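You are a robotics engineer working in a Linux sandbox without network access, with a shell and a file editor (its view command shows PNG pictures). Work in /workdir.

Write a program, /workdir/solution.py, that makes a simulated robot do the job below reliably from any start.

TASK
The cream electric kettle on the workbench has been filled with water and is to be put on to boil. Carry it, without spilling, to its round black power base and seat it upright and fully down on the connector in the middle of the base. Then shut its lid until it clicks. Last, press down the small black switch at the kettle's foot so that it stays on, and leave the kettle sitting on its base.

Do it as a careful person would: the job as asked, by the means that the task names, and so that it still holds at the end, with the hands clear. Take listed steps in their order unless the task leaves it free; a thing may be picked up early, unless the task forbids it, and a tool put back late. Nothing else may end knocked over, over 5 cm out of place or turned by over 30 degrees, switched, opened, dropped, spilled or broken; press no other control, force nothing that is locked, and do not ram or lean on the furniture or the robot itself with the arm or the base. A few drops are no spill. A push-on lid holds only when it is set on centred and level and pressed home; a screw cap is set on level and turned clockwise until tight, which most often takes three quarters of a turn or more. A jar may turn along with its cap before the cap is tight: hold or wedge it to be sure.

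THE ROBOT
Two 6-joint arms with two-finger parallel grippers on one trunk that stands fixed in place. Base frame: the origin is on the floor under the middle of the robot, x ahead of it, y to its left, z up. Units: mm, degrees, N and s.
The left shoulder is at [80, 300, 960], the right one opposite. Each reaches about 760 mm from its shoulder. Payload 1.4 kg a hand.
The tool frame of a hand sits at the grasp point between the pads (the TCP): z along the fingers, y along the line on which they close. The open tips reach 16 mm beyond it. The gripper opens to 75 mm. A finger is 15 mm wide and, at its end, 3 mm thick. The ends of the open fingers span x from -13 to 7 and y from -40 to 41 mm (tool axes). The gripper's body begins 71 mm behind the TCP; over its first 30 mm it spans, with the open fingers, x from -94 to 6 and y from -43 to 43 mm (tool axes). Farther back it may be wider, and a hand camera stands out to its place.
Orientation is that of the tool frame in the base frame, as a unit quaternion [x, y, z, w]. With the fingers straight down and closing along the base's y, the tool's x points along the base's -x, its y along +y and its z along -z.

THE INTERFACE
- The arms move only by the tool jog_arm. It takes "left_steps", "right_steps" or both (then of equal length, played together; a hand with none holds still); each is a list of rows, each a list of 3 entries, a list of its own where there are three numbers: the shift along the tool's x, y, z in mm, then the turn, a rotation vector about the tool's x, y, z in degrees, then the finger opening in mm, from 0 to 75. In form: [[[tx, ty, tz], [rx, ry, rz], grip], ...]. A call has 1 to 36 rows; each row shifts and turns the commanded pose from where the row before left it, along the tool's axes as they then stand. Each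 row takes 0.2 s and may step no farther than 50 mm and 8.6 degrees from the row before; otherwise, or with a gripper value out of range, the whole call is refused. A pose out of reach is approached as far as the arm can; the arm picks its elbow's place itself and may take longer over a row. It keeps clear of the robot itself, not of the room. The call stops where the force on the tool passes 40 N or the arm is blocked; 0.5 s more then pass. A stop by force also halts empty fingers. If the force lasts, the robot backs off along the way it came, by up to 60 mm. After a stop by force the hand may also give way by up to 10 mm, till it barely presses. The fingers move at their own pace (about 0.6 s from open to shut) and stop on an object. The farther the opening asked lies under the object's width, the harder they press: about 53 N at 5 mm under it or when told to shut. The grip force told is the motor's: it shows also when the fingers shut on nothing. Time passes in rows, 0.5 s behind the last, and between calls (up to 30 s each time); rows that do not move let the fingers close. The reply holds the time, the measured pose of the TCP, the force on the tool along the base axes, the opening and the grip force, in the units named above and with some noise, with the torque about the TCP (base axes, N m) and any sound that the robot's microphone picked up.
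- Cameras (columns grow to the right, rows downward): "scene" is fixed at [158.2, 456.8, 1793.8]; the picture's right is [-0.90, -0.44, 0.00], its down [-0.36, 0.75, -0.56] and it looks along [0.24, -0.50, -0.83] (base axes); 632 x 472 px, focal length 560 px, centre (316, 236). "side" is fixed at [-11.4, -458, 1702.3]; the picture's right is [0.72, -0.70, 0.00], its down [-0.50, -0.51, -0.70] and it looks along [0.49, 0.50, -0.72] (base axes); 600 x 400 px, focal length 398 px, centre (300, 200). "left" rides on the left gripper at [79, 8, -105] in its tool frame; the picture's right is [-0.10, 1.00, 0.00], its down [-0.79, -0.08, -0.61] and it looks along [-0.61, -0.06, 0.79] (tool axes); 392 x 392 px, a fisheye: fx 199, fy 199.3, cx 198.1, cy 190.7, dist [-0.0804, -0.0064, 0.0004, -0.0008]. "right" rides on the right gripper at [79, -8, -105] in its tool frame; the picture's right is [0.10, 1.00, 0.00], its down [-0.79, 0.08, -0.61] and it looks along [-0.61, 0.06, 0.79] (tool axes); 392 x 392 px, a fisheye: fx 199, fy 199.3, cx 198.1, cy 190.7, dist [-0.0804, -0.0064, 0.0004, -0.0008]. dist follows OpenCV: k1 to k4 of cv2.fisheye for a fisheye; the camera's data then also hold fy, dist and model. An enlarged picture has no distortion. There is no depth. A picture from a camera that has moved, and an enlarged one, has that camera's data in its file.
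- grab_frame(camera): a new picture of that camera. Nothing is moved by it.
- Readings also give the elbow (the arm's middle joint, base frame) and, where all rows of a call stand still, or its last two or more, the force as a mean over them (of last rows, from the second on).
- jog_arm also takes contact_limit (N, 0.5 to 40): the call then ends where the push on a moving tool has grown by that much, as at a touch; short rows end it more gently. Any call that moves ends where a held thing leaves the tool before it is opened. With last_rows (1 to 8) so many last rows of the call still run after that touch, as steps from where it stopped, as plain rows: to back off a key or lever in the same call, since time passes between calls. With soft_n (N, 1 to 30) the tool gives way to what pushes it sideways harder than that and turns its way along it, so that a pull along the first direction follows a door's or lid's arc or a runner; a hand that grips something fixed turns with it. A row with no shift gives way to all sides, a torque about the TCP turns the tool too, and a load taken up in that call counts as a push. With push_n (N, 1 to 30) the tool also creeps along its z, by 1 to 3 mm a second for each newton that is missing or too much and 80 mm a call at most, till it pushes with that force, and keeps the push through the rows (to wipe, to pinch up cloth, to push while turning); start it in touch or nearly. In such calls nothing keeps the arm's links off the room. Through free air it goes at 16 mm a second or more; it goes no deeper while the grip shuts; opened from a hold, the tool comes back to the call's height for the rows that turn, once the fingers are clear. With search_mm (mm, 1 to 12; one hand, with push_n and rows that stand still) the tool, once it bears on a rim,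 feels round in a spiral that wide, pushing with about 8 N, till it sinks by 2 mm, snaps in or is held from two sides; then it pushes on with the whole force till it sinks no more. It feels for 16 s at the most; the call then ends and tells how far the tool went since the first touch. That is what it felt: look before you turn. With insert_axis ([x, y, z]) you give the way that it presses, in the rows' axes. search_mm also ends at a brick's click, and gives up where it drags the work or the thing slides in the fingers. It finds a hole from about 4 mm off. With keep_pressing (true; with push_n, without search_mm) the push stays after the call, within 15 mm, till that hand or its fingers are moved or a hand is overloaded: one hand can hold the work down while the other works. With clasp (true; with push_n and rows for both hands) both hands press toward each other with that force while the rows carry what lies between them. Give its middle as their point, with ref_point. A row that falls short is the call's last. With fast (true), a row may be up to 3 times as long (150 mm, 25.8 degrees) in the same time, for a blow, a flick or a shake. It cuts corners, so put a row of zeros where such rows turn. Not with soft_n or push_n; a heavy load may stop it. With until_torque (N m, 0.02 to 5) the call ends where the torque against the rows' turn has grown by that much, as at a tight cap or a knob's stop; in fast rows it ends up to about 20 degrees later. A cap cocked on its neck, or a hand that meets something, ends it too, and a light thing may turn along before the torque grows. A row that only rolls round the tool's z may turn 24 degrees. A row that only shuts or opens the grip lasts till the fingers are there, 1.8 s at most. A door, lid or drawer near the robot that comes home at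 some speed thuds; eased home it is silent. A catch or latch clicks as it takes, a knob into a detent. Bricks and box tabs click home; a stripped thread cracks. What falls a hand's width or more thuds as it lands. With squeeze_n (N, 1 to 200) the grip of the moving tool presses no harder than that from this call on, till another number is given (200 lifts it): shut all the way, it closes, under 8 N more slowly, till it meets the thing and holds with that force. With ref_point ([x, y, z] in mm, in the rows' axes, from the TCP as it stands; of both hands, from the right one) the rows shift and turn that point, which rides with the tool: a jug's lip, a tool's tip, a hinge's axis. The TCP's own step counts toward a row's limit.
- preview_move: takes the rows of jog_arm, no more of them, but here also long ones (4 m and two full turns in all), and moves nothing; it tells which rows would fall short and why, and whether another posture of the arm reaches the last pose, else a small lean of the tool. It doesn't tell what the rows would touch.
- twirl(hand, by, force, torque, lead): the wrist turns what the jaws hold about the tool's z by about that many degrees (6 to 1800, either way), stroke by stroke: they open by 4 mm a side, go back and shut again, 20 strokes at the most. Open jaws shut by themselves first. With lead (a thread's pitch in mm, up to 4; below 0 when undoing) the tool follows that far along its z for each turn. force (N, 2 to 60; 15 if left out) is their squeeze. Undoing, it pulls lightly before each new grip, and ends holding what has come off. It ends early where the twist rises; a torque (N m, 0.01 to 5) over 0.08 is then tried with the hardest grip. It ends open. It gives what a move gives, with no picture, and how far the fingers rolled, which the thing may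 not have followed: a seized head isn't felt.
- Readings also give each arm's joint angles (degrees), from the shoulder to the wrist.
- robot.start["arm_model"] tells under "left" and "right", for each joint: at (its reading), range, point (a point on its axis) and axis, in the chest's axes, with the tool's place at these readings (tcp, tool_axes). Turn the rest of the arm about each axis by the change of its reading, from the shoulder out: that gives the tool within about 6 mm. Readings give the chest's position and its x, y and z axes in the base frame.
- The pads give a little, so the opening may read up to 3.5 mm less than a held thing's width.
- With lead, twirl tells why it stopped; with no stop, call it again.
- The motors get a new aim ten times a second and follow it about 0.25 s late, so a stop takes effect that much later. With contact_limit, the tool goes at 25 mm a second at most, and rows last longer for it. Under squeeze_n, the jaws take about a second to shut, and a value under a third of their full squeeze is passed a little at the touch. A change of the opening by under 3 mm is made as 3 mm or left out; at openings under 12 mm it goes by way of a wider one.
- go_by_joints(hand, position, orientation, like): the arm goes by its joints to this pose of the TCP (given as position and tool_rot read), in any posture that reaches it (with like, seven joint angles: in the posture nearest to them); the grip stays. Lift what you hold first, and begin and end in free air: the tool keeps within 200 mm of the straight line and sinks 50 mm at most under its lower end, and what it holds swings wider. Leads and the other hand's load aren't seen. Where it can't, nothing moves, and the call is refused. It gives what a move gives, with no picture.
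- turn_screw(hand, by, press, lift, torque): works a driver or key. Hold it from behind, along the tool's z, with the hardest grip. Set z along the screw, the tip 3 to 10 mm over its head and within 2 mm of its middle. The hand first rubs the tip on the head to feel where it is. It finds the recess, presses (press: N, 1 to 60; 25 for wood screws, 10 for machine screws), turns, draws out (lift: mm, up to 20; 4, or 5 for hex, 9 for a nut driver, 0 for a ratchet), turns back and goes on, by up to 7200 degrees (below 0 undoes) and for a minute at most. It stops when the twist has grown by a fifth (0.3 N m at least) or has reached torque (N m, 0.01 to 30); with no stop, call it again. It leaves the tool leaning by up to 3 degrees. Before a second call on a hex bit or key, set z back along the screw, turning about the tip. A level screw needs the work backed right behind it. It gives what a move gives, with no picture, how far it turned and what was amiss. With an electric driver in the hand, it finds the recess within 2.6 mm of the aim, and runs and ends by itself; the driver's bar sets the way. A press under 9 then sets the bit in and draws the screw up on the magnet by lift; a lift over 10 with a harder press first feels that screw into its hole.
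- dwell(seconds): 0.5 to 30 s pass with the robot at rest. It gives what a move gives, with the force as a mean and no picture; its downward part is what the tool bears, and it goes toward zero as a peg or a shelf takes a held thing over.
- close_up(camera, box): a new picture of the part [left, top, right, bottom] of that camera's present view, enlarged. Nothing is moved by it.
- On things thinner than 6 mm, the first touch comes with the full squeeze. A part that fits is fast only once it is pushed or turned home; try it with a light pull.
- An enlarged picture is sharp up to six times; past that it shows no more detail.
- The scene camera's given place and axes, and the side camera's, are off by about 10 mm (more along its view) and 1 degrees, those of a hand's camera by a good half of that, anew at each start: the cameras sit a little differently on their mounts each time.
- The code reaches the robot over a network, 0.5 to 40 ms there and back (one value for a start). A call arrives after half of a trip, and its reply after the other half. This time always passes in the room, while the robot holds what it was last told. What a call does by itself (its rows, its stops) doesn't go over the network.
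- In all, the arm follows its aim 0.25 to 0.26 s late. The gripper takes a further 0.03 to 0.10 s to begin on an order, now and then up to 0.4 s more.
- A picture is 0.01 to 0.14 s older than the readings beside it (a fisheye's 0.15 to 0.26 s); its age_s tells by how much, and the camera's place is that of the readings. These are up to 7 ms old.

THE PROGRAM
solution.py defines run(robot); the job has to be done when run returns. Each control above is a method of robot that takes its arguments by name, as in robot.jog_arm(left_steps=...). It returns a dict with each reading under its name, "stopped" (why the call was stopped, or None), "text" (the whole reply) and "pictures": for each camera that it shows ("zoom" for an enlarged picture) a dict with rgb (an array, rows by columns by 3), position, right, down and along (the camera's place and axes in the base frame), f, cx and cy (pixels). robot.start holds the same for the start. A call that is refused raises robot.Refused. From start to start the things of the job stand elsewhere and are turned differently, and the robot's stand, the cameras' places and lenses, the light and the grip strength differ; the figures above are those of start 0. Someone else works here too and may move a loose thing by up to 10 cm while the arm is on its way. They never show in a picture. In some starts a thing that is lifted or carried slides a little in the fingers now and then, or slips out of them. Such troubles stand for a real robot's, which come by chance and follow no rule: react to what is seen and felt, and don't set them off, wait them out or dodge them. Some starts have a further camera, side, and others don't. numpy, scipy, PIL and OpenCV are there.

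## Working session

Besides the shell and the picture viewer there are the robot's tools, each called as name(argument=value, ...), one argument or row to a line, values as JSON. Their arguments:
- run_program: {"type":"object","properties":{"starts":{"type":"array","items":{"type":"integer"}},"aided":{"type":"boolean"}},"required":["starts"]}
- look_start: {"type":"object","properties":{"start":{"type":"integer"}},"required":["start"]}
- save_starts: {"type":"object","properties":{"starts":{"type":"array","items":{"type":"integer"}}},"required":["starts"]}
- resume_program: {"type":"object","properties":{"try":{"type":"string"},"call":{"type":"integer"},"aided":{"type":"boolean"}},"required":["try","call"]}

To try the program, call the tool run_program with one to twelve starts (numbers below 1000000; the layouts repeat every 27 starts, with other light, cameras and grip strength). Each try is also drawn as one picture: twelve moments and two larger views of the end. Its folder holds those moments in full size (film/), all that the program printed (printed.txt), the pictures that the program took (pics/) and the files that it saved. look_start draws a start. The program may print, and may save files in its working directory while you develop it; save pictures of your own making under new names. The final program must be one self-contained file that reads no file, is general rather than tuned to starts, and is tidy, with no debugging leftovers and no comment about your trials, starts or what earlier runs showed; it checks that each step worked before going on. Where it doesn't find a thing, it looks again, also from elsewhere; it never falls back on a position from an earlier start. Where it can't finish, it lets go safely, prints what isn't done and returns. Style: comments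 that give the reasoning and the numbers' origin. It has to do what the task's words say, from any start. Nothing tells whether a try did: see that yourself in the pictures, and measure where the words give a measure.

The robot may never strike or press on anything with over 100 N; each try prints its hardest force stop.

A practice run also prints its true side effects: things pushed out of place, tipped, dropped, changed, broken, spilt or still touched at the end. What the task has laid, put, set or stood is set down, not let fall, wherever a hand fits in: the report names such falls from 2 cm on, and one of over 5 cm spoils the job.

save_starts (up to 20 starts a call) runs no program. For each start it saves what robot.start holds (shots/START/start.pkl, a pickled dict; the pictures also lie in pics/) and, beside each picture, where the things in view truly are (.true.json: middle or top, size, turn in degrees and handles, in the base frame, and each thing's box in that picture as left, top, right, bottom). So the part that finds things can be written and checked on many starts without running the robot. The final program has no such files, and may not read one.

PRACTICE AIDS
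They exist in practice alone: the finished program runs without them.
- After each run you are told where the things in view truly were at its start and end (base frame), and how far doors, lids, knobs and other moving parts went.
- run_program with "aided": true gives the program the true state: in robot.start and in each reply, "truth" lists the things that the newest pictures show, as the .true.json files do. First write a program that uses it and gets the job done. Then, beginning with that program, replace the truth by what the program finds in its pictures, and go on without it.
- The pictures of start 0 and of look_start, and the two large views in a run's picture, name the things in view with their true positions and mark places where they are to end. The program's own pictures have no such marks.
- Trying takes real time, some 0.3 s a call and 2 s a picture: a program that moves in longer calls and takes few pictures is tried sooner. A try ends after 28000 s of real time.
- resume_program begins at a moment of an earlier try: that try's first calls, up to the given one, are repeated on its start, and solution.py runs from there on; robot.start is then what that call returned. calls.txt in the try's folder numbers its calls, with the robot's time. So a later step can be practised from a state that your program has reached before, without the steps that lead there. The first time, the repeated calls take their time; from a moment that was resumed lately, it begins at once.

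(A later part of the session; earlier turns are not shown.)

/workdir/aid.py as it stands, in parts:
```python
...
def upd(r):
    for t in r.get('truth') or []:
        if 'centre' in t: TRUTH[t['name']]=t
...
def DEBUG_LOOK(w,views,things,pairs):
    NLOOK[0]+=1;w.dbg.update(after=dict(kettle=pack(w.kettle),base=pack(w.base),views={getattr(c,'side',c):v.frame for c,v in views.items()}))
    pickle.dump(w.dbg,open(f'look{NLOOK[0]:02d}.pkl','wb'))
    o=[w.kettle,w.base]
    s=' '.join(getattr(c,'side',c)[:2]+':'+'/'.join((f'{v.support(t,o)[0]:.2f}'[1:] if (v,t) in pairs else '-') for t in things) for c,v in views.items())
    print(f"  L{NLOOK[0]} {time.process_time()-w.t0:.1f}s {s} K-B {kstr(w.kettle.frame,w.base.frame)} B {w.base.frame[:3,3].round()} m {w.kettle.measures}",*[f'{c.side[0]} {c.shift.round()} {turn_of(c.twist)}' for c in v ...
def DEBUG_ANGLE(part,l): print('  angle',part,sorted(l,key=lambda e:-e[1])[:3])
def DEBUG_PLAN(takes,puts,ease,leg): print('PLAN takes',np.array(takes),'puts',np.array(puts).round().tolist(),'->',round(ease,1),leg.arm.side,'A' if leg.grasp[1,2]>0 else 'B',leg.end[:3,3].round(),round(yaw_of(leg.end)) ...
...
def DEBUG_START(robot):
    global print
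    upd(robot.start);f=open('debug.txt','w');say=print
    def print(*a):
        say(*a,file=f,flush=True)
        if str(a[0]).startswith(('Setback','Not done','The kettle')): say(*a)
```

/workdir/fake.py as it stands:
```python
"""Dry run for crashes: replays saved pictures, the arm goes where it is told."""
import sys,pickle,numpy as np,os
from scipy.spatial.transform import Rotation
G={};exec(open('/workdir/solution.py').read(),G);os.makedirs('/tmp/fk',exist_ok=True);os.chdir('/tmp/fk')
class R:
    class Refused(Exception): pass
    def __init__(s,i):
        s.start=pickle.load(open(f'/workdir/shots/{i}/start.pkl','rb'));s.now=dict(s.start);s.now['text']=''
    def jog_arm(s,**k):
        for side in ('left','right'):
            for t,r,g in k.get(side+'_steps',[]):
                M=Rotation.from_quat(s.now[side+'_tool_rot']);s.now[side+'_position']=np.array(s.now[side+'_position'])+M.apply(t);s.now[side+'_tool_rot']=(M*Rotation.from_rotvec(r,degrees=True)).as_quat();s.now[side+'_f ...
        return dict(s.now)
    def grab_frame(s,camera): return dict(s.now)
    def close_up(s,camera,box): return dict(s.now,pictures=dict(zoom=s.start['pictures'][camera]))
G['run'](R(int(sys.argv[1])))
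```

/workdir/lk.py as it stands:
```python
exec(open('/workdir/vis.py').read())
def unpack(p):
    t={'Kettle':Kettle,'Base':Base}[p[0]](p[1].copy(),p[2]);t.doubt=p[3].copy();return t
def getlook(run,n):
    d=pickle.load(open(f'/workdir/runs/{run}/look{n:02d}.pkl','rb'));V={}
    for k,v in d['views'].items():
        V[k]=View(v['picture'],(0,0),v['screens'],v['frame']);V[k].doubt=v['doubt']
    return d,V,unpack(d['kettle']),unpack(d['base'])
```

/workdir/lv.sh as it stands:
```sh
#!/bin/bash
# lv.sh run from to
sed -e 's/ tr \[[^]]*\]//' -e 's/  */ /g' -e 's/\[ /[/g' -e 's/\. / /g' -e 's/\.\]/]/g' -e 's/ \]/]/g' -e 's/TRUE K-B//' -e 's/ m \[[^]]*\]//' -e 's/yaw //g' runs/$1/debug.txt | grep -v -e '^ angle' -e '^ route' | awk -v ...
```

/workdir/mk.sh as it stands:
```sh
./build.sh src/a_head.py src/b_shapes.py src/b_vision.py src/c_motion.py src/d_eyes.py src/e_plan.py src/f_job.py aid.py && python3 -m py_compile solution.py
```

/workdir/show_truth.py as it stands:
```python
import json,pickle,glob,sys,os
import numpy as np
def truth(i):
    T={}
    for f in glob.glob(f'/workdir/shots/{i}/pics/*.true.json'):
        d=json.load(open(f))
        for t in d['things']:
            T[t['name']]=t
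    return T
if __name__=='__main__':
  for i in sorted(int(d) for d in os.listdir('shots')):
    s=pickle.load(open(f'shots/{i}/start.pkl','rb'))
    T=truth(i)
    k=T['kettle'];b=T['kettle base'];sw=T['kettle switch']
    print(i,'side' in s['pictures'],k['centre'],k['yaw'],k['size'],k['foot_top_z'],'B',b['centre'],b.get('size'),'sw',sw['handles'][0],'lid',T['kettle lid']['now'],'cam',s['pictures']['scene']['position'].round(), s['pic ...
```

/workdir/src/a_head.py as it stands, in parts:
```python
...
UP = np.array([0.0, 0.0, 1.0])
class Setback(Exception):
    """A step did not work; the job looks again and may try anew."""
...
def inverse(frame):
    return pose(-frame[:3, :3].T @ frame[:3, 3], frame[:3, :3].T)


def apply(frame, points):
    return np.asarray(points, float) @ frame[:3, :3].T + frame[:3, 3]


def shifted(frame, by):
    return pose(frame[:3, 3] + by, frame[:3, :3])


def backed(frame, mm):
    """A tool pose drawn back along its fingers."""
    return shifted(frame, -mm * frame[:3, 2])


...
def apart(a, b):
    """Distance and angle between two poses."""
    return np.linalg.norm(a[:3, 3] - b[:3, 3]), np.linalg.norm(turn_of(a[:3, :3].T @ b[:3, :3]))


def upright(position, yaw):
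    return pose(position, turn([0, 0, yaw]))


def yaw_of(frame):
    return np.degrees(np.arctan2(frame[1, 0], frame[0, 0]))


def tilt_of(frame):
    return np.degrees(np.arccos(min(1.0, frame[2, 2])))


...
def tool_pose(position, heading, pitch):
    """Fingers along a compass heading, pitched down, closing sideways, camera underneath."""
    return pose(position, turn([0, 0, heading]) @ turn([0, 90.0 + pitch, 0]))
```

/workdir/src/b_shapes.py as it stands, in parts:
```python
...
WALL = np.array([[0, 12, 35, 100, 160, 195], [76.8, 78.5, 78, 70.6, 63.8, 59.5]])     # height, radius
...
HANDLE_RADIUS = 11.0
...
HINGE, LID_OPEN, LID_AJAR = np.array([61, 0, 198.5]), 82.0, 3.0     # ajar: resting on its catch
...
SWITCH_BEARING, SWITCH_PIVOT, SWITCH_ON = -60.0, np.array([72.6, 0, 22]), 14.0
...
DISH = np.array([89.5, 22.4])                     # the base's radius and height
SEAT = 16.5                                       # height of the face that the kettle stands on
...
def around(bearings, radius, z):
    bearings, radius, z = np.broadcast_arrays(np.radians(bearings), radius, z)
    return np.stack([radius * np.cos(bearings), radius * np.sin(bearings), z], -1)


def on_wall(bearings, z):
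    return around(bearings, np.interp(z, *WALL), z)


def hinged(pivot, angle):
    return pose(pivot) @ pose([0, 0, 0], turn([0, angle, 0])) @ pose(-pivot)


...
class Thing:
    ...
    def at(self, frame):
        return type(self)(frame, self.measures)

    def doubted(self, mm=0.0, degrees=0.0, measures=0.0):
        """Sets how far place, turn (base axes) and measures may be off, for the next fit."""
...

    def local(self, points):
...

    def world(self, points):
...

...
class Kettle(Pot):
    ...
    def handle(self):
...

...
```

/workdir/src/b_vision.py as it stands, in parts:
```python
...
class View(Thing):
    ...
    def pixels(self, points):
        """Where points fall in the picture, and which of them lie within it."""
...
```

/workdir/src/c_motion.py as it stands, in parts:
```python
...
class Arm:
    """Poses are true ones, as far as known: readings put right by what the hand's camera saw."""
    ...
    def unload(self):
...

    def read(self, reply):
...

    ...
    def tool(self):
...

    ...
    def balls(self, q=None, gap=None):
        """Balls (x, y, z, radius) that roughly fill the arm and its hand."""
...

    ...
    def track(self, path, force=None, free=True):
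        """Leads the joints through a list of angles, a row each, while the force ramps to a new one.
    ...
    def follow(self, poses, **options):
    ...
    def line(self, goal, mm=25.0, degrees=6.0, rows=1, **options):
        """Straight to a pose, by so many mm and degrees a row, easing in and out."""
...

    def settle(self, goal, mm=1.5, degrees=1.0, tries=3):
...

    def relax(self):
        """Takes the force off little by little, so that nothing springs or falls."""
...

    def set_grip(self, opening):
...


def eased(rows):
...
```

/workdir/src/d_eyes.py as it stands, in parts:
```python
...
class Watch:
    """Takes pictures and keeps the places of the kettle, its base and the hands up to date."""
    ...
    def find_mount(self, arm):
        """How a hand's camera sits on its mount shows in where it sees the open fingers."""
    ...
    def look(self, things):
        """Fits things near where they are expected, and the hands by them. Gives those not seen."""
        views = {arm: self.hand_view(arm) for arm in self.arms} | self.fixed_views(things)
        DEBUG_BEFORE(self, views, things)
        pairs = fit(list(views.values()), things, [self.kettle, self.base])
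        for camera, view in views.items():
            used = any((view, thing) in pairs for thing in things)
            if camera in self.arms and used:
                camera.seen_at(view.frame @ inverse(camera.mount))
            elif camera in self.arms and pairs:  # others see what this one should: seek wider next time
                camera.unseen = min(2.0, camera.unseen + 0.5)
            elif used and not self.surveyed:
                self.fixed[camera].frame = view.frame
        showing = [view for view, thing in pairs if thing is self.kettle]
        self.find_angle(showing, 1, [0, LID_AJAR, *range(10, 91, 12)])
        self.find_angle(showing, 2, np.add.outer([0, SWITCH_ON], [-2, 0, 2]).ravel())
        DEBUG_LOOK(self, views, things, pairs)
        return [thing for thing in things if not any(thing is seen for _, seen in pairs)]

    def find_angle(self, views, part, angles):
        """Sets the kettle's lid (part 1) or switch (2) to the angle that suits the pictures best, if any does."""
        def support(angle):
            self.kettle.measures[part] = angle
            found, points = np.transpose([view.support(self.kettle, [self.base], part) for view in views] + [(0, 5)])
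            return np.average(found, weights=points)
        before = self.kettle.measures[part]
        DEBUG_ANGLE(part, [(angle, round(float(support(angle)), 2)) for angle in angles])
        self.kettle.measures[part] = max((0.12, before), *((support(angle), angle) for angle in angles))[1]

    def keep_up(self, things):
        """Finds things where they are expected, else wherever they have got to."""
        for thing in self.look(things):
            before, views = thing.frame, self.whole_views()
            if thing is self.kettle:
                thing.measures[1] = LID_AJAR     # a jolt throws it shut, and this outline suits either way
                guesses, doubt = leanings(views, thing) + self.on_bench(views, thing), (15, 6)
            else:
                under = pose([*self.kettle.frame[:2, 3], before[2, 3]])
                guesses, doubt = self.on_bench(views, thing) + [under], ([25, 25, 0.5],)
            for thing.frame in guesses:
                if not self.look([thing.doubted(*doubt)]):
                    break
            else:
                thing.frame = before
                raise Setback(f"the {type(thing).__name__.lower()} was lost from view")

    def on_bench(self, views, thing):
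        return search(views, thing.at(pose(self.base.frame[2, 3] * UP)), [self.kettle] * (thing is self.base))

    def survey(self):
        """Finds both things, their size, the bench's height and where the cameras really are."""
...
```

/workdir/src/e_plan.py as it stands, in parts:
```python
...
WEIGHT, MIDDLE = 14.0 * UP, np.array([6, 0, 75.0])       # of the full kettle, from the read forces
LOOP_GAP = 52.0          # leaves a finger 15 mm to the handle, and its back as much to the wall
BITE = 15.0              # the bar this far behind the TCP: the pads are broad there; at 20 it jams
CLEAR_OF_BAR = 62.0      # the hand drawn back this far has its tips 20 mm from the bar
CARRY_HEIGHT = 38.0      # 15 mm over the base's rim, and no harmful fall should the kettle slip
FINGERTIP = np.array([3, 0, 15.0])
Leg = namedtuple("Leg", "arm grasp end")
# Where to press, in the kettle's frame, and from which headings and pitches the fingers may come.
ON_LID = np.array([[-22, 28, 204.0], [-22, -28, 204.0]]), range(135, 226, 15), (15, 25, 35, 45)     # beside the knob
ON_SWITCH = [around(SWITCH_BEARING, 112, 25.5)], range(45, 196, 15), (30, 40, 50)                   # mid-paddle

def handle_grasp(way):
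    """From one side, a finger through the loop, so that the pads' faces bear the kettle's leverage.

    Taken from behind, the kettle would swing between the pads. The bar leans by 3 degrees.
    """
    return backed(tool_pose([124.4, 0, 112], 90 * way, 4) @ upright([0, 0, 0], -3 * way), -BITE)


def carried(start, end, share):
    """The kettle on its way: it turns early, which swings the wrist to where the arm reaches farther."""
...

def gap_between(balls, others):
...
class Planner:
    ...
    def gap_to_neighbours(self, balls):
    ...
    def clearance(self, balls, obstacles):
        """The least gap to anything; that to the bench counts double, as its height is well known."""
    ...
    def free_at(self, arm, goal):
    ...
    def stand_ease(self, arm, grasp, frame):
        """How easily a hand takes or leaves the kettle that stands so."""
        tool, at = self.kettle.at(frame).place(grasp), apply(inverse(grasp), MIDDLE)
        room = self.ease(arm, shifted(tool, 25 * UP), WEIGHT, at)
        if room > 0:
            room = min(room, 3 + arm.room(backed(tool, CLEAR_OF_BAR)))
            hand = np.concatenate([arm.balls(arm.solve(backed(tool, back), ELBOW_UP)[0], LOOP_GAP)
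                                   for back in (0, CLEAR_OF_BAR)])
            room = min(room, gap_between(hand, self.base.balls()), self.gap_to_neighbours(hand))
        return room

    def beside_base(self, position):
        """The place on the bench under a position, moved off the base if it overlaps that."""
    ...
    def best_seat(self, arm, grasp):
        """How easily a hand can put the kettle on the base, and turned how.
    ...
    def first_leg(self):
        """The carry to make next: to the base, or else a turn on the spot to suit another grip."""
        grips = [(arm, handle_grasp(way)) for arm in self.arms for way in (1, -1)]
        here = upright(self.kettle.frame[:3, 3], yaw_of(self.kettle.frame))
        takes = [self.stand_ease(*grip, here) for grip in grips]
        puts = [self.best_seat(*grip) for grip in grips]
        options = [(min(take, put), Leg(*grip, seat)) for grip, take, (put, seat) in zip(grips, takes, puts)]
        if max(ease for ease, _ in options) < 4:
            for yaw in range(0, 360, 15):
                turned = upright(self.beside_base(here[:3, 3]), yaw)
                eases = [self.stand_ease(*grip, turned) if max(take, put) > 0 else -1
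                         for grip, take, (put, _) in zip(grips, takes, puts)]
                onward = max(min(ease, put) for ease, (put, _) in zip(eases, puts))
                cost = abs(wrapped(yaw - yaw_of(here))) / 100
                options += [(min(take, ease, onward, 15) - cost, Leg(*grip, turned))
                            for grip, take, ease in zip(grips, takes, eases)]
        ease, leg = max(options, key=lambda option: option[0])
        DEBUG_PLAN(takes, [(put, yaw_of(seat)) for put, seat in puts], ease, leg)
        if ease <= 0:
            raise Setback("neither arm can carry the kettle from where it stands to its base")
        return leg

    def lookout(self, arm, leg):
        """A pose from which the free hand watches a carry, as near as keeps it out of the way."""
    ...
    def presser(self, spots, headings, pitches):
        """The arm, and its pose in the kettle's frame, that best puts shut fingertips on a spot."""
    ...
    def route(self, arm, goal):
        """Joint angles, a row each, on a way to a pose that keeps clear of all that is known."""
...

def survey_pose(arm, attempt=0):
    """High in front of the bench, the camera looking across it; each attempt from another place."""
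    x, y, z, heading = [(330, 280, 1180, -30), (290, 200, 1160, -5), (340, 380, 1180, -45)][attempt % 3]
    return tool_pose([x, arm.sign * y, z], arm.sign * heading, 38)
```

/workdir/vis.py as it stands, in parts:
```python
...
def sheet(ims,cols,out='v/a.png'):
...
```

```bash
cd /workdir && ./lv.sh 016_start10 | tail -16 | head -13 | cut -c1-200; cat > t9.py <<'E'
exec(open('lk.py').read())
ims=[]
for a in sys.argv[1:]:
    run,n=a.split(':');n=int(n)
    if n<0: n=len(glob.glob(f'runs/{run}/look*.pkl'))+n+1
    d,V,K,B=getlook(run,n);K=unpack(d['after']['kettle']);row=[]
    for k,v in V.items():
        v.frame=d['after']['views'][k];c=K.world(around(-60,112,30));at,ins=v.pixels(np.array([c,c+v.frame[:3,0]*60]));h=np.linalg.norm(at[1]-at[0]);s=160/h
        im=(255*(v.picture['rgb'][:,:,::-1]/255.)**0.6).astype(np.uint8)
        row.append(cv2.warpAffine(im,np.array([[s,0,160-s*at[0,0]],[0,s,160-s*at[0,1]]]),(320,320),flags=cv2.INTER_CUBIC))
    ims+=row+[row[0]*0]*(4-len(row))
sheet(ims,4)
E
python3 t9.py 016_start10:-2 016_start18:-2 016_start12:-2
```

```text
63   122.9 l p [638 -16 965] e [-0.3 -0.6 4.2] [-0.1 -0.5 -0.2] W 0 F -1.0 gap 0.0/38 |  [-1.9 -2.5 16.4] 150 ax [-0.2 0.2] B [686 -153 866] lid -0.0 sw 0.0
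64  L18 0.9s le:.63/.57 ri:.63/.65 sc:.58/.47 si:.48/.60 K-B [-1.2 -3.1 13.2] 149 ax [-0.1 -0.1] B [685 -153 863] l [0 -4 -6] [-2 -0.8 1.5] |  [-1.9 -2.5 16.4] 150 ax [-0.2 0.2] B [686 -153 866] lid -
65   127.0 l p [676 -39 931] e [-0.3 -1.6 2.1] [-0.3 -0.2 0.1] W 0 F -0.4 gap 0.0/39 |  [-1.9 -2.5 16.4] 150 ax [-0.2 0.2] B [686 -153 866] lid -0.0 sw 0.0
66   127.9 l p [676 -37 929] e [0 -0 0.8] [-0.3 0.1 0] W 0 F -1.2 gap 0.0/39 |  [-1.9 -2.5 16.4] 150 ax [-0.2 0.2] B [686 -153 866] lid -0.0 sw 0.0
67  L19 0.9s le:.58/.57 ri:.59/.66 sc:.57/.47 si:.47/.58 K-B [-1.2 -2.8 13.6] 149 ax [-0.2 -0.3] B [685 -153 863] l [-1 -6 -6] [-1.1 -1.9 1.8] |  [-1.9 -2.5 16.4] 150 ax [-0.2 0.2] B [686 -153 866] li
68   130.7 l p [676 -38 918] e [0.2 -1.1 -1.4] [0.3 0.1 -0.1] W 0 F -0.5 gap 0.0/39 |  [-1.9 -2.5 16.4] 150 ax [-0.2 0.2] B [686 -153 866] lid -0.0 sw 0.0
69   132.0 l p [677 -39 915] e [1.3 -1.8 3.4] [-0.2 -0.8 -0] W -3 F 3.5 gap 0.0/38 |  [-1.9 -2.5 16.4] 150 ax [-0.2 0.2] B [686 -153 866] lid -0.0 sw 0.3
70   133.3 l p [676 -38 913] e [0.5 -1.4 2] [-0 -0.5 -0.2] W -5 F 5.6 gap 0.0/39 |  [-1.9 -2.5 16.4] 150 ax [-0.2 0.2] B [686 -153 866] lid -0.0 sw 0.6
71   134.7 l p [676 -37 912] e [0 -0.6 0.9] [0.1 -0.2 0] W -7 F 6.5 gap 0.0/39 |  [-1.9 -2.5 16.4] 150 ax [-0.2 0.2] B [686 -153 866] lid -0.0 sw 0.6
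72   136.1 l p [665 -17 874] e [-11 20.2 -37.3] [4.1 6 1.7] W -9 F 5.9 gap 0.0/38 |  [-1.9 -2.5 16.4] 150 ax [-0.2 0.2] B [686 -153 866] lid -0.0 sw 14.0 heard: click
73   138.4 l p [669 -28 888] e [-6.7 8.3 -23] [2.2 3.5 0.4] W 0 F -0.7 gap 0.0/39 |  [-1.9 -2.5 16.4] 150 ax [-0.2 0.2] B [686 -153 866] lid -0.0 sw 13.9
74   140.8 l p [653 -22 946] e [-0.2 1.7 -5.5] [0.3 0.5 0] W 0 F -0.7 gap 0.0/39 |  [-1.9 -2.5 16.4] 150 ax [-0.2 0.2] B [686 -153 866] lid -0.0 sw 14.0
75   146.2 l p [287 203 1162] e [-3.1 2.8 1.9] [-0.2 -0 -0.1] W 0 F -0.5 gap 0.0/39 |  [-1.9 -2.5 16.4] 150 ax [-0.2 0.2] B [686 -153 866] lid -0.0 sw 14.0
```

View /workdir/v/a.png

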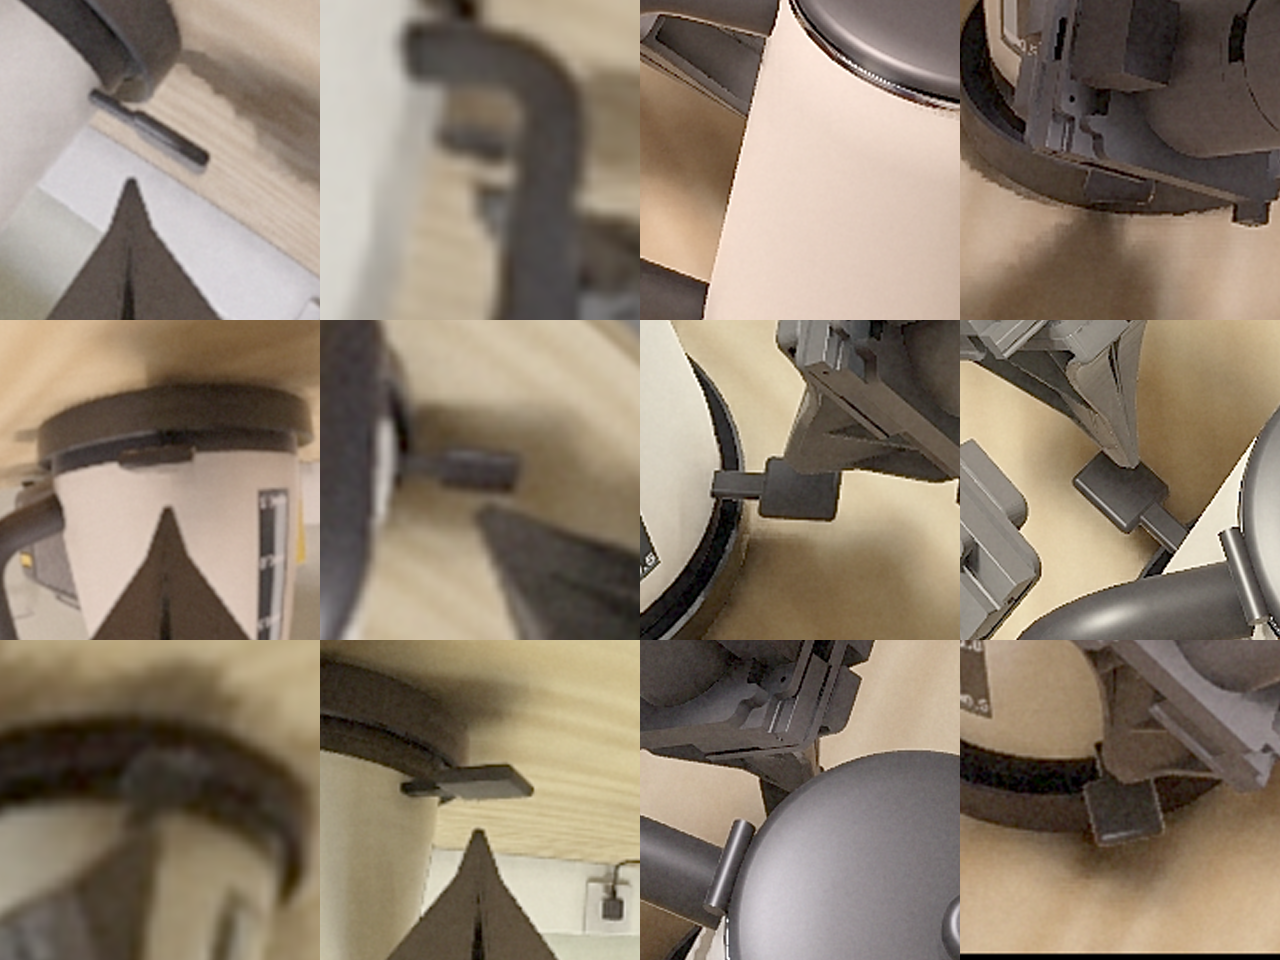

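```bash
cd /workdir && python3 - <<'E'
s=open('src/e_plan.py').read()
s=s.replace("(340, 380, 1180, -45)][attempt % 3]","(340, 380, 1180, -20)][place]").replace("def survey_pose(arm, attempt=0):","def survey_pose(arm, place=0):").replace("the camera looking across it; each attempt from another place.","the camera looking across it; there are three such places.")
s=s.replace("FINGERTIP = np.array([3, 0, 15.0])","FINGERTIP = np.array([6, 0, 16.0])       # the lower corner of the shut tips")
s=s.replace("[around(SWITCH_BEARING, 112, 25.5)], range(45, 196, 15), (30, 40, 50)                   # mid-paddle","[around(SWITCH_BEARING, 108, 25.5)], range(45, 196, 15), (30, 40, 50)       # a tip creeps outward")
s=s.replace("CARRY_HEIGHT = 38.0      # 15 mm over","CARRY_HEIGHT = 33.0      # 10 mm over")
s=s.replace("room = min(room, gap_between(hand, self.base.balls()), self.gap_to_neighbours(hand))","room = min(room, self.clearance(hand, self.base.balls()))")
open('src/e_plan.py','w').write(s)
s=open('src/d_eyes.py').read()
s=s.replace("max((0.12, before)","max((0.2, before)").replace("[0, LID_AJAR, *range(10, 91, 12)]","[0, LID_AJAR, *np.arange(LID_OPEN, 5, -12)]")
s=s.replace('''    def keep_up(self, things):
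        """Finds things where they are expected, else wherever they have got to."""
''','''    def keep_up(self, things, arm=None):
        """Finds things where they are expected, else wherever they have got to.

        With an arm given, it takes pains that this hand's camera sees them too.
        """
''')
s=s.replace('''was lost from view")

''','''was lost from view")
        for _ in range(2):
            if arm and arm.unseen:
                self.look(things)

''')
open('src/d_eyes.py','w').write(s)
s=open('aid.py').read()
s=s.replace("def DEBUG_ANGLE(part,l): print('  angle',part,sorted(l,key=lambda e:-e[1])[:3])","def DEBUG_ANGLE(part,l): print('  angle',part,[(int(a),b) for a,b in sorted(l,key=lambda e:-e[1])[:4]])")
s=s.replace("for c in views if hasattr(c,'side')][:1]","for c in sorted(w.arms,key=lambda c:np.linalg.norm(c.tool[:3,3]-w.kettle.frame[:3,3]))][:1]")
open('aid.py','w').write(s)
E
cat > src/f_job.py <<'E'


# ---------------------------------------------------------------- the job

STEPS = "seating the kettle on its base", "shutting the lid", "switching the kettle on"
ATTEMPTS = 10


class Job:
    def __init__(self, robot):
        self.arms = Arm(robot, "left"), Arm(robot, "right")
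        self.watch = Watch(robot, self.arms)
        self.kettle, self.base = self.watch.kettle, self.watch.base
        self.plan = None                         # made once the things have been found
        self.held = None                         # the kettle's pose in the tool frame while it is held
        self.taken_from = None
        self.at_handle = None                    # the arm that has a finger in the handle
        self.latched = self.pressed = False
        self.steps_done = 0

    def travel(self, arm, goal):
        arm.track(self.plan.route(arm, goal))

    def stand_back(self, place):
        for arm in self.arms:
            if self.plan:
                self.travel(arm, survey_pose(arm, place))
            else:
                if arm.tool[2, 3] < 1000:        # the hands begin just over the bench
                    arm.line(shifted(arm.tool, [-20, 0, 110]))
                arm.line(survey_pose(arm, place))
                self.watch.find_mount(arm)

    def survey(self):
        """Takes the hands clear and sees how things stand, if need be from several places."""
        for place in range(3):
            self.stand_back(place)
            with suppress(Setback):
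                if not self.plan:
                    self.watch.survey()
                    self.plan = Planner(self.arms, self.watch)
                else:
                    self.take_stock()
                return
        raise Setback("the kettle and its base cannot be made out")

    def look_at_both(self, arm=None):
        self.watch.keep_up([self.kettle.doubted(10, 4), self.base.doubted([4, 4, 0.5])], arm)

    def seated(self):
        """Down in its well the kettle has 2 mm of play and looks 3 mm lower than it is; on the rim it leans."""
        x, y, z = self.base.local(self.kettle.frame[:3, 3])
        return np.hypot(x, y) < 5.0 and z < SEAT + 0.5 and tilt_of(self.kettle.frame) < 1.5

    def take_stock(self, arm=None):
        """Looks, and counts the steps that are done."""
        self.steps_done = 0
        self.look_at_both(arm)
        _, lid, switch = self.kettle.measures
        self.steps_done = [self.seated(), self.latched and lid < 15, self.pressed and switch > SWITCH_ON / 2,
                           False].index(False)

    def work(self):
        for _ in range(4):
            if self.steps_done == 0:
                self.move_kettle()
        if self.steps_done == 1:
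            self.shut_lid()
        if self.steps_done == 2:
            self.switch_on()

    # ------------------------------------------------------------ onto the base

    def kettle_stayed(self, arm):
        before = self.kettle.world(BAR)
        self.watch.keep_up([self.kettle.doubted([4, 4, 1], [0.3, 0.3, 3])], arm)
        return np.linalg.norm(self.kettle.world(BAR) - before) < 15

    def reach_handle(self, arm, grasp):
        """Brings the open fingers round the handle in stages; gives False if the kettle was moved."""
        arm.grip = LOOP_GAP
        for back, up, aside in ((150, 70, 30), (CLEAR_OF_BAR + 15, 10, 0), (CLEAR_OF_BAR, 0, 0)):
            goal = shifted(backed(self.kettle.place(shifted(grasp, [aside, 0, 0])), back), up * UP)
            if back == CLEAR_OF_BAR or self.plan.free_at(arm, goal):
                self.travel(arm, goal)
                if not self.kettle_stayed(arm):
                    return False
        arm.settle(backed(self.kettle.place(grasp), CLEAR_OF_BAR - 10), 4, 1.5)
        self.at_handle = arm
        arm.line(backed(self.kettle.place(grasp), 10), mm=10)
        for _ in range(4):
            if not self.kettle_stayed(arm):
                self.let_go()
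                return False
            mm, degrees = apart(arm.tool, self.kettle.place(grasp))
            if mm < 5 and degrees < 3 and abs((inverse(arm.tool) @ self.kettle.place(grasp))[2, 3]) < 2:
                return True
            arm.settle(self.kettle.place(grasp), tries=2)
        if mm > 10:
            raise Setback("the fingers did not get round the handle")
        return True

    def gripping(self, arm):
        return self.held is not None and arm.gap > 1.3 * HANDLE_RADIUS

    def look_in_hand(self, arm):
        """Finds how the kettle hangs in the fingers now, and where the base is."""
        if arm.gap > 2.4 * HANDLE_RADIUS:        # the fingers have lost their hold: let them close again
            arm.set_grip(0)
        self.kettle.frame = arm.tool @ self.held
        if not self.gripping(arm):
            raise Setback("the kettle has slipped out of the fingers")
        self.look_at_both()
        self.held = inverse(arm.tool) @ self.kettle.frame
        arm.force_at = apply(self.held, MIDDLE)

    def over_base(self):
        return np.linalg.norm(self.base.local(self.kettle.frame[:3, 3])[:2]) < DISH[0] + WALL[1].max() + 8

    def level(self, height):
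        """The kettle upright over its present place, so high above the bench."""
        return upright([*self.kettle.frame[:2, 3], self.base.frame[2, 3] + height], yaw_of(self.kettle.frame))

    def bring(self, arm, frame, mm):
        """Moves the held kettle to a pose, gently: a jolt would slop water and throw the lid shut."""
        arm.line(frame @ inverse(self.held), mm=mm, degrees=2, rows=2)

    def take_weight(self, arm):
        arm.unload()
        arm.force_at = apply(self.held, MIDDLE)
        arm.breakaway = arm.breakaway * [1, 1.5, 1.4, 1.5, 1.5, 1]       # friction grows with the load
        arm.follow([arm.tool] * 10, force=WEIGHT, free=False)

    def clears_rim(self):
        lowest = self.base.local(self.kettle.world(on_wall(np.arange(0, 360, 30), 0)))[:, 2].min()
        return lowest > DISH[1] and tilt_of(self.kettle.frame) < 5

    def carry_toward(self, arm, end):
        """One short stretch of the way, so that a slip is soon seen. Gives whether it was the last."""
        start = self.level(CARRY_HEIGHT)
        if not self.clears_rim():
            self.bring(arm, start, mm=6)
            return False
        end = upright([*end[:2, 3], start[2, 3]], yaw_of(end))
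        mm, degrees = apart(start, end)
        stretches = int(max(mm / 60, degrees / 12)) + 1
        rows = int(max(mm / 12, degrees / 1.8) / stretches) + 3
        arm.follow([carried(start, end, share / stretches) @ inverse(self.held) for share in eased(rows)])
        return stretches == 1

    def put_down(self, arm, frame):
        self.bring(arm, shifted(frame, -5 * UP), mm=4)
        arm.relax()
        self.kettle.frame = frame

    def let_go(self):
        arm = self.at_handle
        arm.set_grip(LOOP_GAP)
        self.held = None
        arm.line(backed(arm.tool, CLEAR_OF_BAR), mm=10)
        self.at_handle = None

    def seat(self, arm, yaw):
        """Centres the held kettle just over the rim and lowers it. Gives whether it is seen to be down."""
        for step in range(6):
            self.look_in_hand(arm)
            x, y, z = self.base.local(self.kettle.frame[:3, 3])
            if np.hypot(x, y) > 15 or tilt_of(self.kettle.frame) > 5:
                return False
            if np.hypot(x, y) < 1.8 + 0.4 * step and z < DISH[1] + 10 and tilt_of(self.kettle.frame) < 1.5:
                break
            over = upright(self.base.world((DISH[1] + 5) * UP), yaw)
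            arm.settle(over @ inverse(self.held), 1.5, 0.6, tries=2)
        self.put_down(arm, upright(self.base.world(SEAT * UP), yaw))
        self.look_in_hand(arm)
        return self.seated()

    def carry(self, arm, grasp, end):
        """Carries the gripped kettle to the base, or else round on the spot, and sets it down."""
        to_base = np.linalg.norm(self.base.local(end[:3, 3])[:2]) < DISH[0]
        for _ in range(25):
            self.look_in_hand(arm)
            slid = inverse(self.held @ grasp)
            mm, degrees = apart(slid, np.eye(4))
            if (slid[2, 3] < -9 or mm > 25 or degrees > 12) and not self.over_base():
                raise Setback("the kettle has slid in the fingers")
            if to_base:
                ease, end = self.plan.best_seat(arm, inverse(self.held) if degrees > 12 else grasp)
                if ease <= 0:
                    raise Setback("the base is no longer in this hand's reach")
            if not arm.force.any():
                self.take_weight(arm)
            if self.carry_toward(arm, end):
                if not to_base:
                    self.look_in_hand(arm)
                    return self.put_down(arm, self.level(0))
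                if self.seat(arm, yaw_of(end)):
                    return
        raise Setback("the kettle does not come down on its base")

    def move_kettle(self):
        leg = self.plan.first_leg()
        arm = leg.arm
        self.travel(self.plan.other(arm), self.plan.lookout(self.plan.other(arm), leg))
        if self.reach_handle(arm, leg.grasp):
            arm.lead = np.zeros(6)
            arm.follow([arm.tool], free=False)
            self.held, self.taken_from = inverse(arm.tool) @ self.kettle.frame, self.kettle.frame
            arm.set_grip(0)
            self.carry(*leg)
            self.let_go()
            self.take_stock()

    def free_hands(self):
        """After a setback: sets down what is held, eases off any push and draws out of the handle."""
        arm = self.at_handle
        if arm and arm.force.any():
            back = upright(self.plan.beside_base(self.taken_from[:3, 3]), yaw_of(self.taken_from))
            with suppress(Setback):
                for _ in range(12):
                    self.look_in_hand(arm)
                    if not self.over_base():
                        self.put_down(arm, self.level(0))
                        break
                    self.carry_toward(arm, back)
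        for each in self.arms:
            if each.force.any():
                each.relax()
        if arm:
            self.let_go()

    # ------------------------------------------------------------ lid and switch

    def check_kettle(self, arm):
        before = self.kettle.frame
        self.look_at_both(arm)
        if apart(before, self.kettle.frame)[0] > 15:
            raise Setback("the kettle is no longer where it was put")

    def press(self, arm, goal, most):
        """Bears down at a pose ever harder. Gives whether it clicked, or was home already and bore the most."""
        arm.lead, arm.force_at = np.zeros(6), FINGERTIP
        for newtons in range(most % 2 + 2, most + 1, 2):
            if "click" in arm.heard:
                break
            arm.follow([goal] * 3, force=-newtons * UP, free=False)
            x, y, z = apply(arm.tool, FINGERTIP) - apply(goal, FINGERTIP)
            if np.hypot(x, y) > 14 or z < -14:   # it slides off, or nothing bears it
                break
        arm.relax()
        return "click" in arm.heard or newtons == most

    def clear_for(self, arm):
        other = self.plan.other(arm)
        if gap_between(other.balls(), self.kettle.balls()) < 200:
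            self.travel(other, survey_pose(other))
        arm.grip, arm.heard = 0.0, ""

    def shut_lid(self):
        """Leads the lid down by its top, then presses near its front edge till the catch takes."""
        arm, press = self.plan.presser(*ON_LID)
        spot, angle = apply(press, FINGERTIP), self.kettle.measures[1]

        def on_lid(angle):
            return self.kettle.place(shifted(press, apply(hinged(HINGE, angle), spot) - spot))

        self.clear_for(arm)
        outward = self.kettle.frame[:3, :3] @ hinged(HINGE, angle)[:3, 2]
        self.travel(arm, shifted(on_lid(angle), 50 * outward))
        self.check_kettle(arm)
        if angle > 16:
            arm.line(shifted(on_lid(angle), 12 * outward), mm=10)
            arm.follow([on_lid(each) for each in np.linspace(angle + 8, 16, 3 + int(angle / 4))])
            self.kettle.measures[1] = LID_AJAR
            self.check_kettle(arm)
        arm.settle(on_lid(12), 4, 2, tries=2)
        self.latched = self.press(arm, on_lid(2), 35)
        arm.line(shifted(backed(on_lid(0), 40), 45 * UP), mm=12)
        self.take_stock()

    def switch_on(self):
        arm, press = self.plan.presser(*ON_SWITCH)
        self.clear_for(arm)
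        self.travel(arm, shifted(backed(self.kettle.place(press), 50), 25 * UP))
        for over in (18, 8):
            self.check_kettle(arm)
            arm.settle(shifted(self.kettle.place(press), over * UP), 2, 2)
        if self.press(arm, self.kettle.place(press), 31):        # more would tip the kettle
            self.kettle.measures[2] = SWITCH_ON
        self.pressed = True
        arm.line(shifted(backed(arm.tool, 30), 25 * UP), mm=12)


def run(robot):
    DEBUG_START(robot)
    job = Job(robot)
    for attempt in range(ATTEMPTS + 1):
        try:
            job.free_hands()
            job.survey()
            if job.steps_done == len(STEPS):
                print("The kettle sits on its base, shut and switched on.")
                return
            if attempt < ATTEMPTS:
                job.work()
        except (Setback, robot.Refused) as trouble:
            print(f"Setback: {trouble}")
    print("Not done:", ", ".join(STEPS[job.steps_done:]))
E
python3 - <<'E'
s=open('/workdir/src/e_plan.py').read()
s=s.replace("tool_pose([124.4, 0, 112], 90 * way, 4)","tool_pose(BAR, 90 * way, 4)").replace("LOOP_GAP = 52.0","BAR = np.array([124.4, 0, 112])          # the middle of the handle's upright bar\nLOOP_GAP = 52.0")
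s=s.replace('Leg = namedtuple("Leg", "arm grasp end")','Leg = namedtuple("Leg", "arm grasp end to_base")').replace("Leg(*grip, seat))","Leg(*grip, seat, True))").replace("Leg(*grip, turned))","Leg(*grip, turned, False))")
open('/workdir/src/e_plan.py','w').write(s)
s=open('/workdir/src/f_job.py').read()
s=s.replace("def carry(self, arm, grasp, end):","def carry(self, arm, grasp, end, to_base):").replace("        to_base = np.linalg.norm(self.base.local(end[:3, 3])[:2]) < DISH[0]\n","")
open('/workdir/src/f_job.py','w').write(s)
E
./mk.sh && python3 t4.py 1 12 9 | cut -c1-220; timeout 300 python3 fake.py 9 2>&1 | tail -5; cut -c1-120 /tmp/fk/debug.txt | tail -5
```

```text
1 PLAN takes [12.1 -1.  -1.  15.8] puts [[40.0, -175.0], [-1.0, -175.0], [-1.0, -175.0], [18.0, 150.0]] -> 15.8 right B [ 597. -229.  870.] 150
     look [ 348.   84. 1104.] right [ 25.  26. 225.  35.   0.] left [ 45.  34. 165.  30.   0.] 1.6s
12 PLAN takes [-1.  -1.  34.7 -1. ] puts [[43.0, -175.0], [-1.0, -175.0], [-1.0, -175.0], [18.0, 150.0]] -> 14.4 right A [435.  69. 865.] -90
9 PLAN takes [33.7 -1.  28.3 -1. ] puts [[44.0, -175.0], [-1.0, -175.0], [-1.0, -175.0], [18.0, 150.0]] -> 33.7 left A [ 586. -195.  886.] -175
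     look [ 312. -317. 1120.] right [ 17.  24. 195.  35.   0.] left [ 61.  33. 135.  30.   0.] 1.6s
Setback: the kettle and its base cannot be made out
Setback: the kettle has slipped out of the fingers
Setback: the kettle has slipped out of the fingers
Setback: the kettle has slipped out of the fingers
Not done: seating the kettle on its base, shutting the lid, switching the kettle on
  search [(2.0, [586.0, -176.0]), (2.0, [594.0, -192.0]), (0.5, [554.0, -304.0]), (0.4, [810.0, -416.0]), (0.2, [578.0, 
  angle 1 [(0, 0.0), (3, 0.0), (82, 0.0), (70, 0.0)]
  angle 2 [(-2, 0.0), (0, 0.0), (2, 0.0), (12, 0.0)]
  L174 0.5s le:- ri:- sc:.37 si:.44 K-B [-23.8 274.4  16. ] yaw -94 ax [-0.2  0.6] B [ 594. -193.  855.] m [97.8  3.  -2
Not done: seating the kettle on its base, shutting the lid, switching the kettle on
```

```bash
cd /workdir && python3 show_truth.py | awk 'NR>27{print $1,$2,$3,$4,$5,$6,$(NF-5),$(NF-4),$(NF-3),$(NF-2),$(NF-1),$NF}'
```

```text
27 True [517.0, 62.0, 961.0] -84.0 116. -73. 2278.] 648.4 (472, 632)
28 True [567.0, -5.0, 951.0] 178.0 143. 478. 1705.] 484.7 (472, 632)
29 True [636.0, 106.0, 951.0] -93.0 742. 532. 1699.] 648.4 (472, 632)
30 True [559.0, 81.0, 950.0] -98.0 589. 466. 1777.] 648.4 (472, 632)
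31 True [589.0, 139.0, 966.0] -84.0 557. 508. 1805.] 648.4 (472, 632)
32 True [504.0, 143.0, 963.0] -177.0 111. -1004. 2302.] 648.4 (472, 632)
33 True [572.0, 81.0, 967.0] 177.0 595. 844. 2005.] 648.4 (472, 632)
34 True [597.0, 53.0, 957.0] 176.0 681. 733. 2054.] 648.4 (472, 632)
35 True [590.0, 24.0, 954.0] -94.0 697. 612. 1613.] 648.4 (472, 632)
36 True [562.0, 42.0, 967.0] -93.0 680. 454. 1792.] 648.4 (472, 632)
37 True [622.0, 72.0, 964.0] 177.0 262. -592. 1680.] 444.8 (472, 632)
38 True [546.0, 32.0, 954.0] -90.0 664. 567. 1653.] 648.4 (472, 632)
39 True [462.0, 53.0, 963.0] -30.0 112. 467. 1774.] 648.4 (472, 632)
```

```bash
cd /workdir && python3 - <<'E'
s=open('aid.py').read()
s=s.replace("    upd(robot.start);f=open","    if NOSIDE: robot.start['pictures'].pop('side',None)\n    upd(robot.start);f=open")
s="NOSIDE=True\n"+s
open('aid.py','w').write(s)
E
./mk.sh
```

```text
(no output)
```

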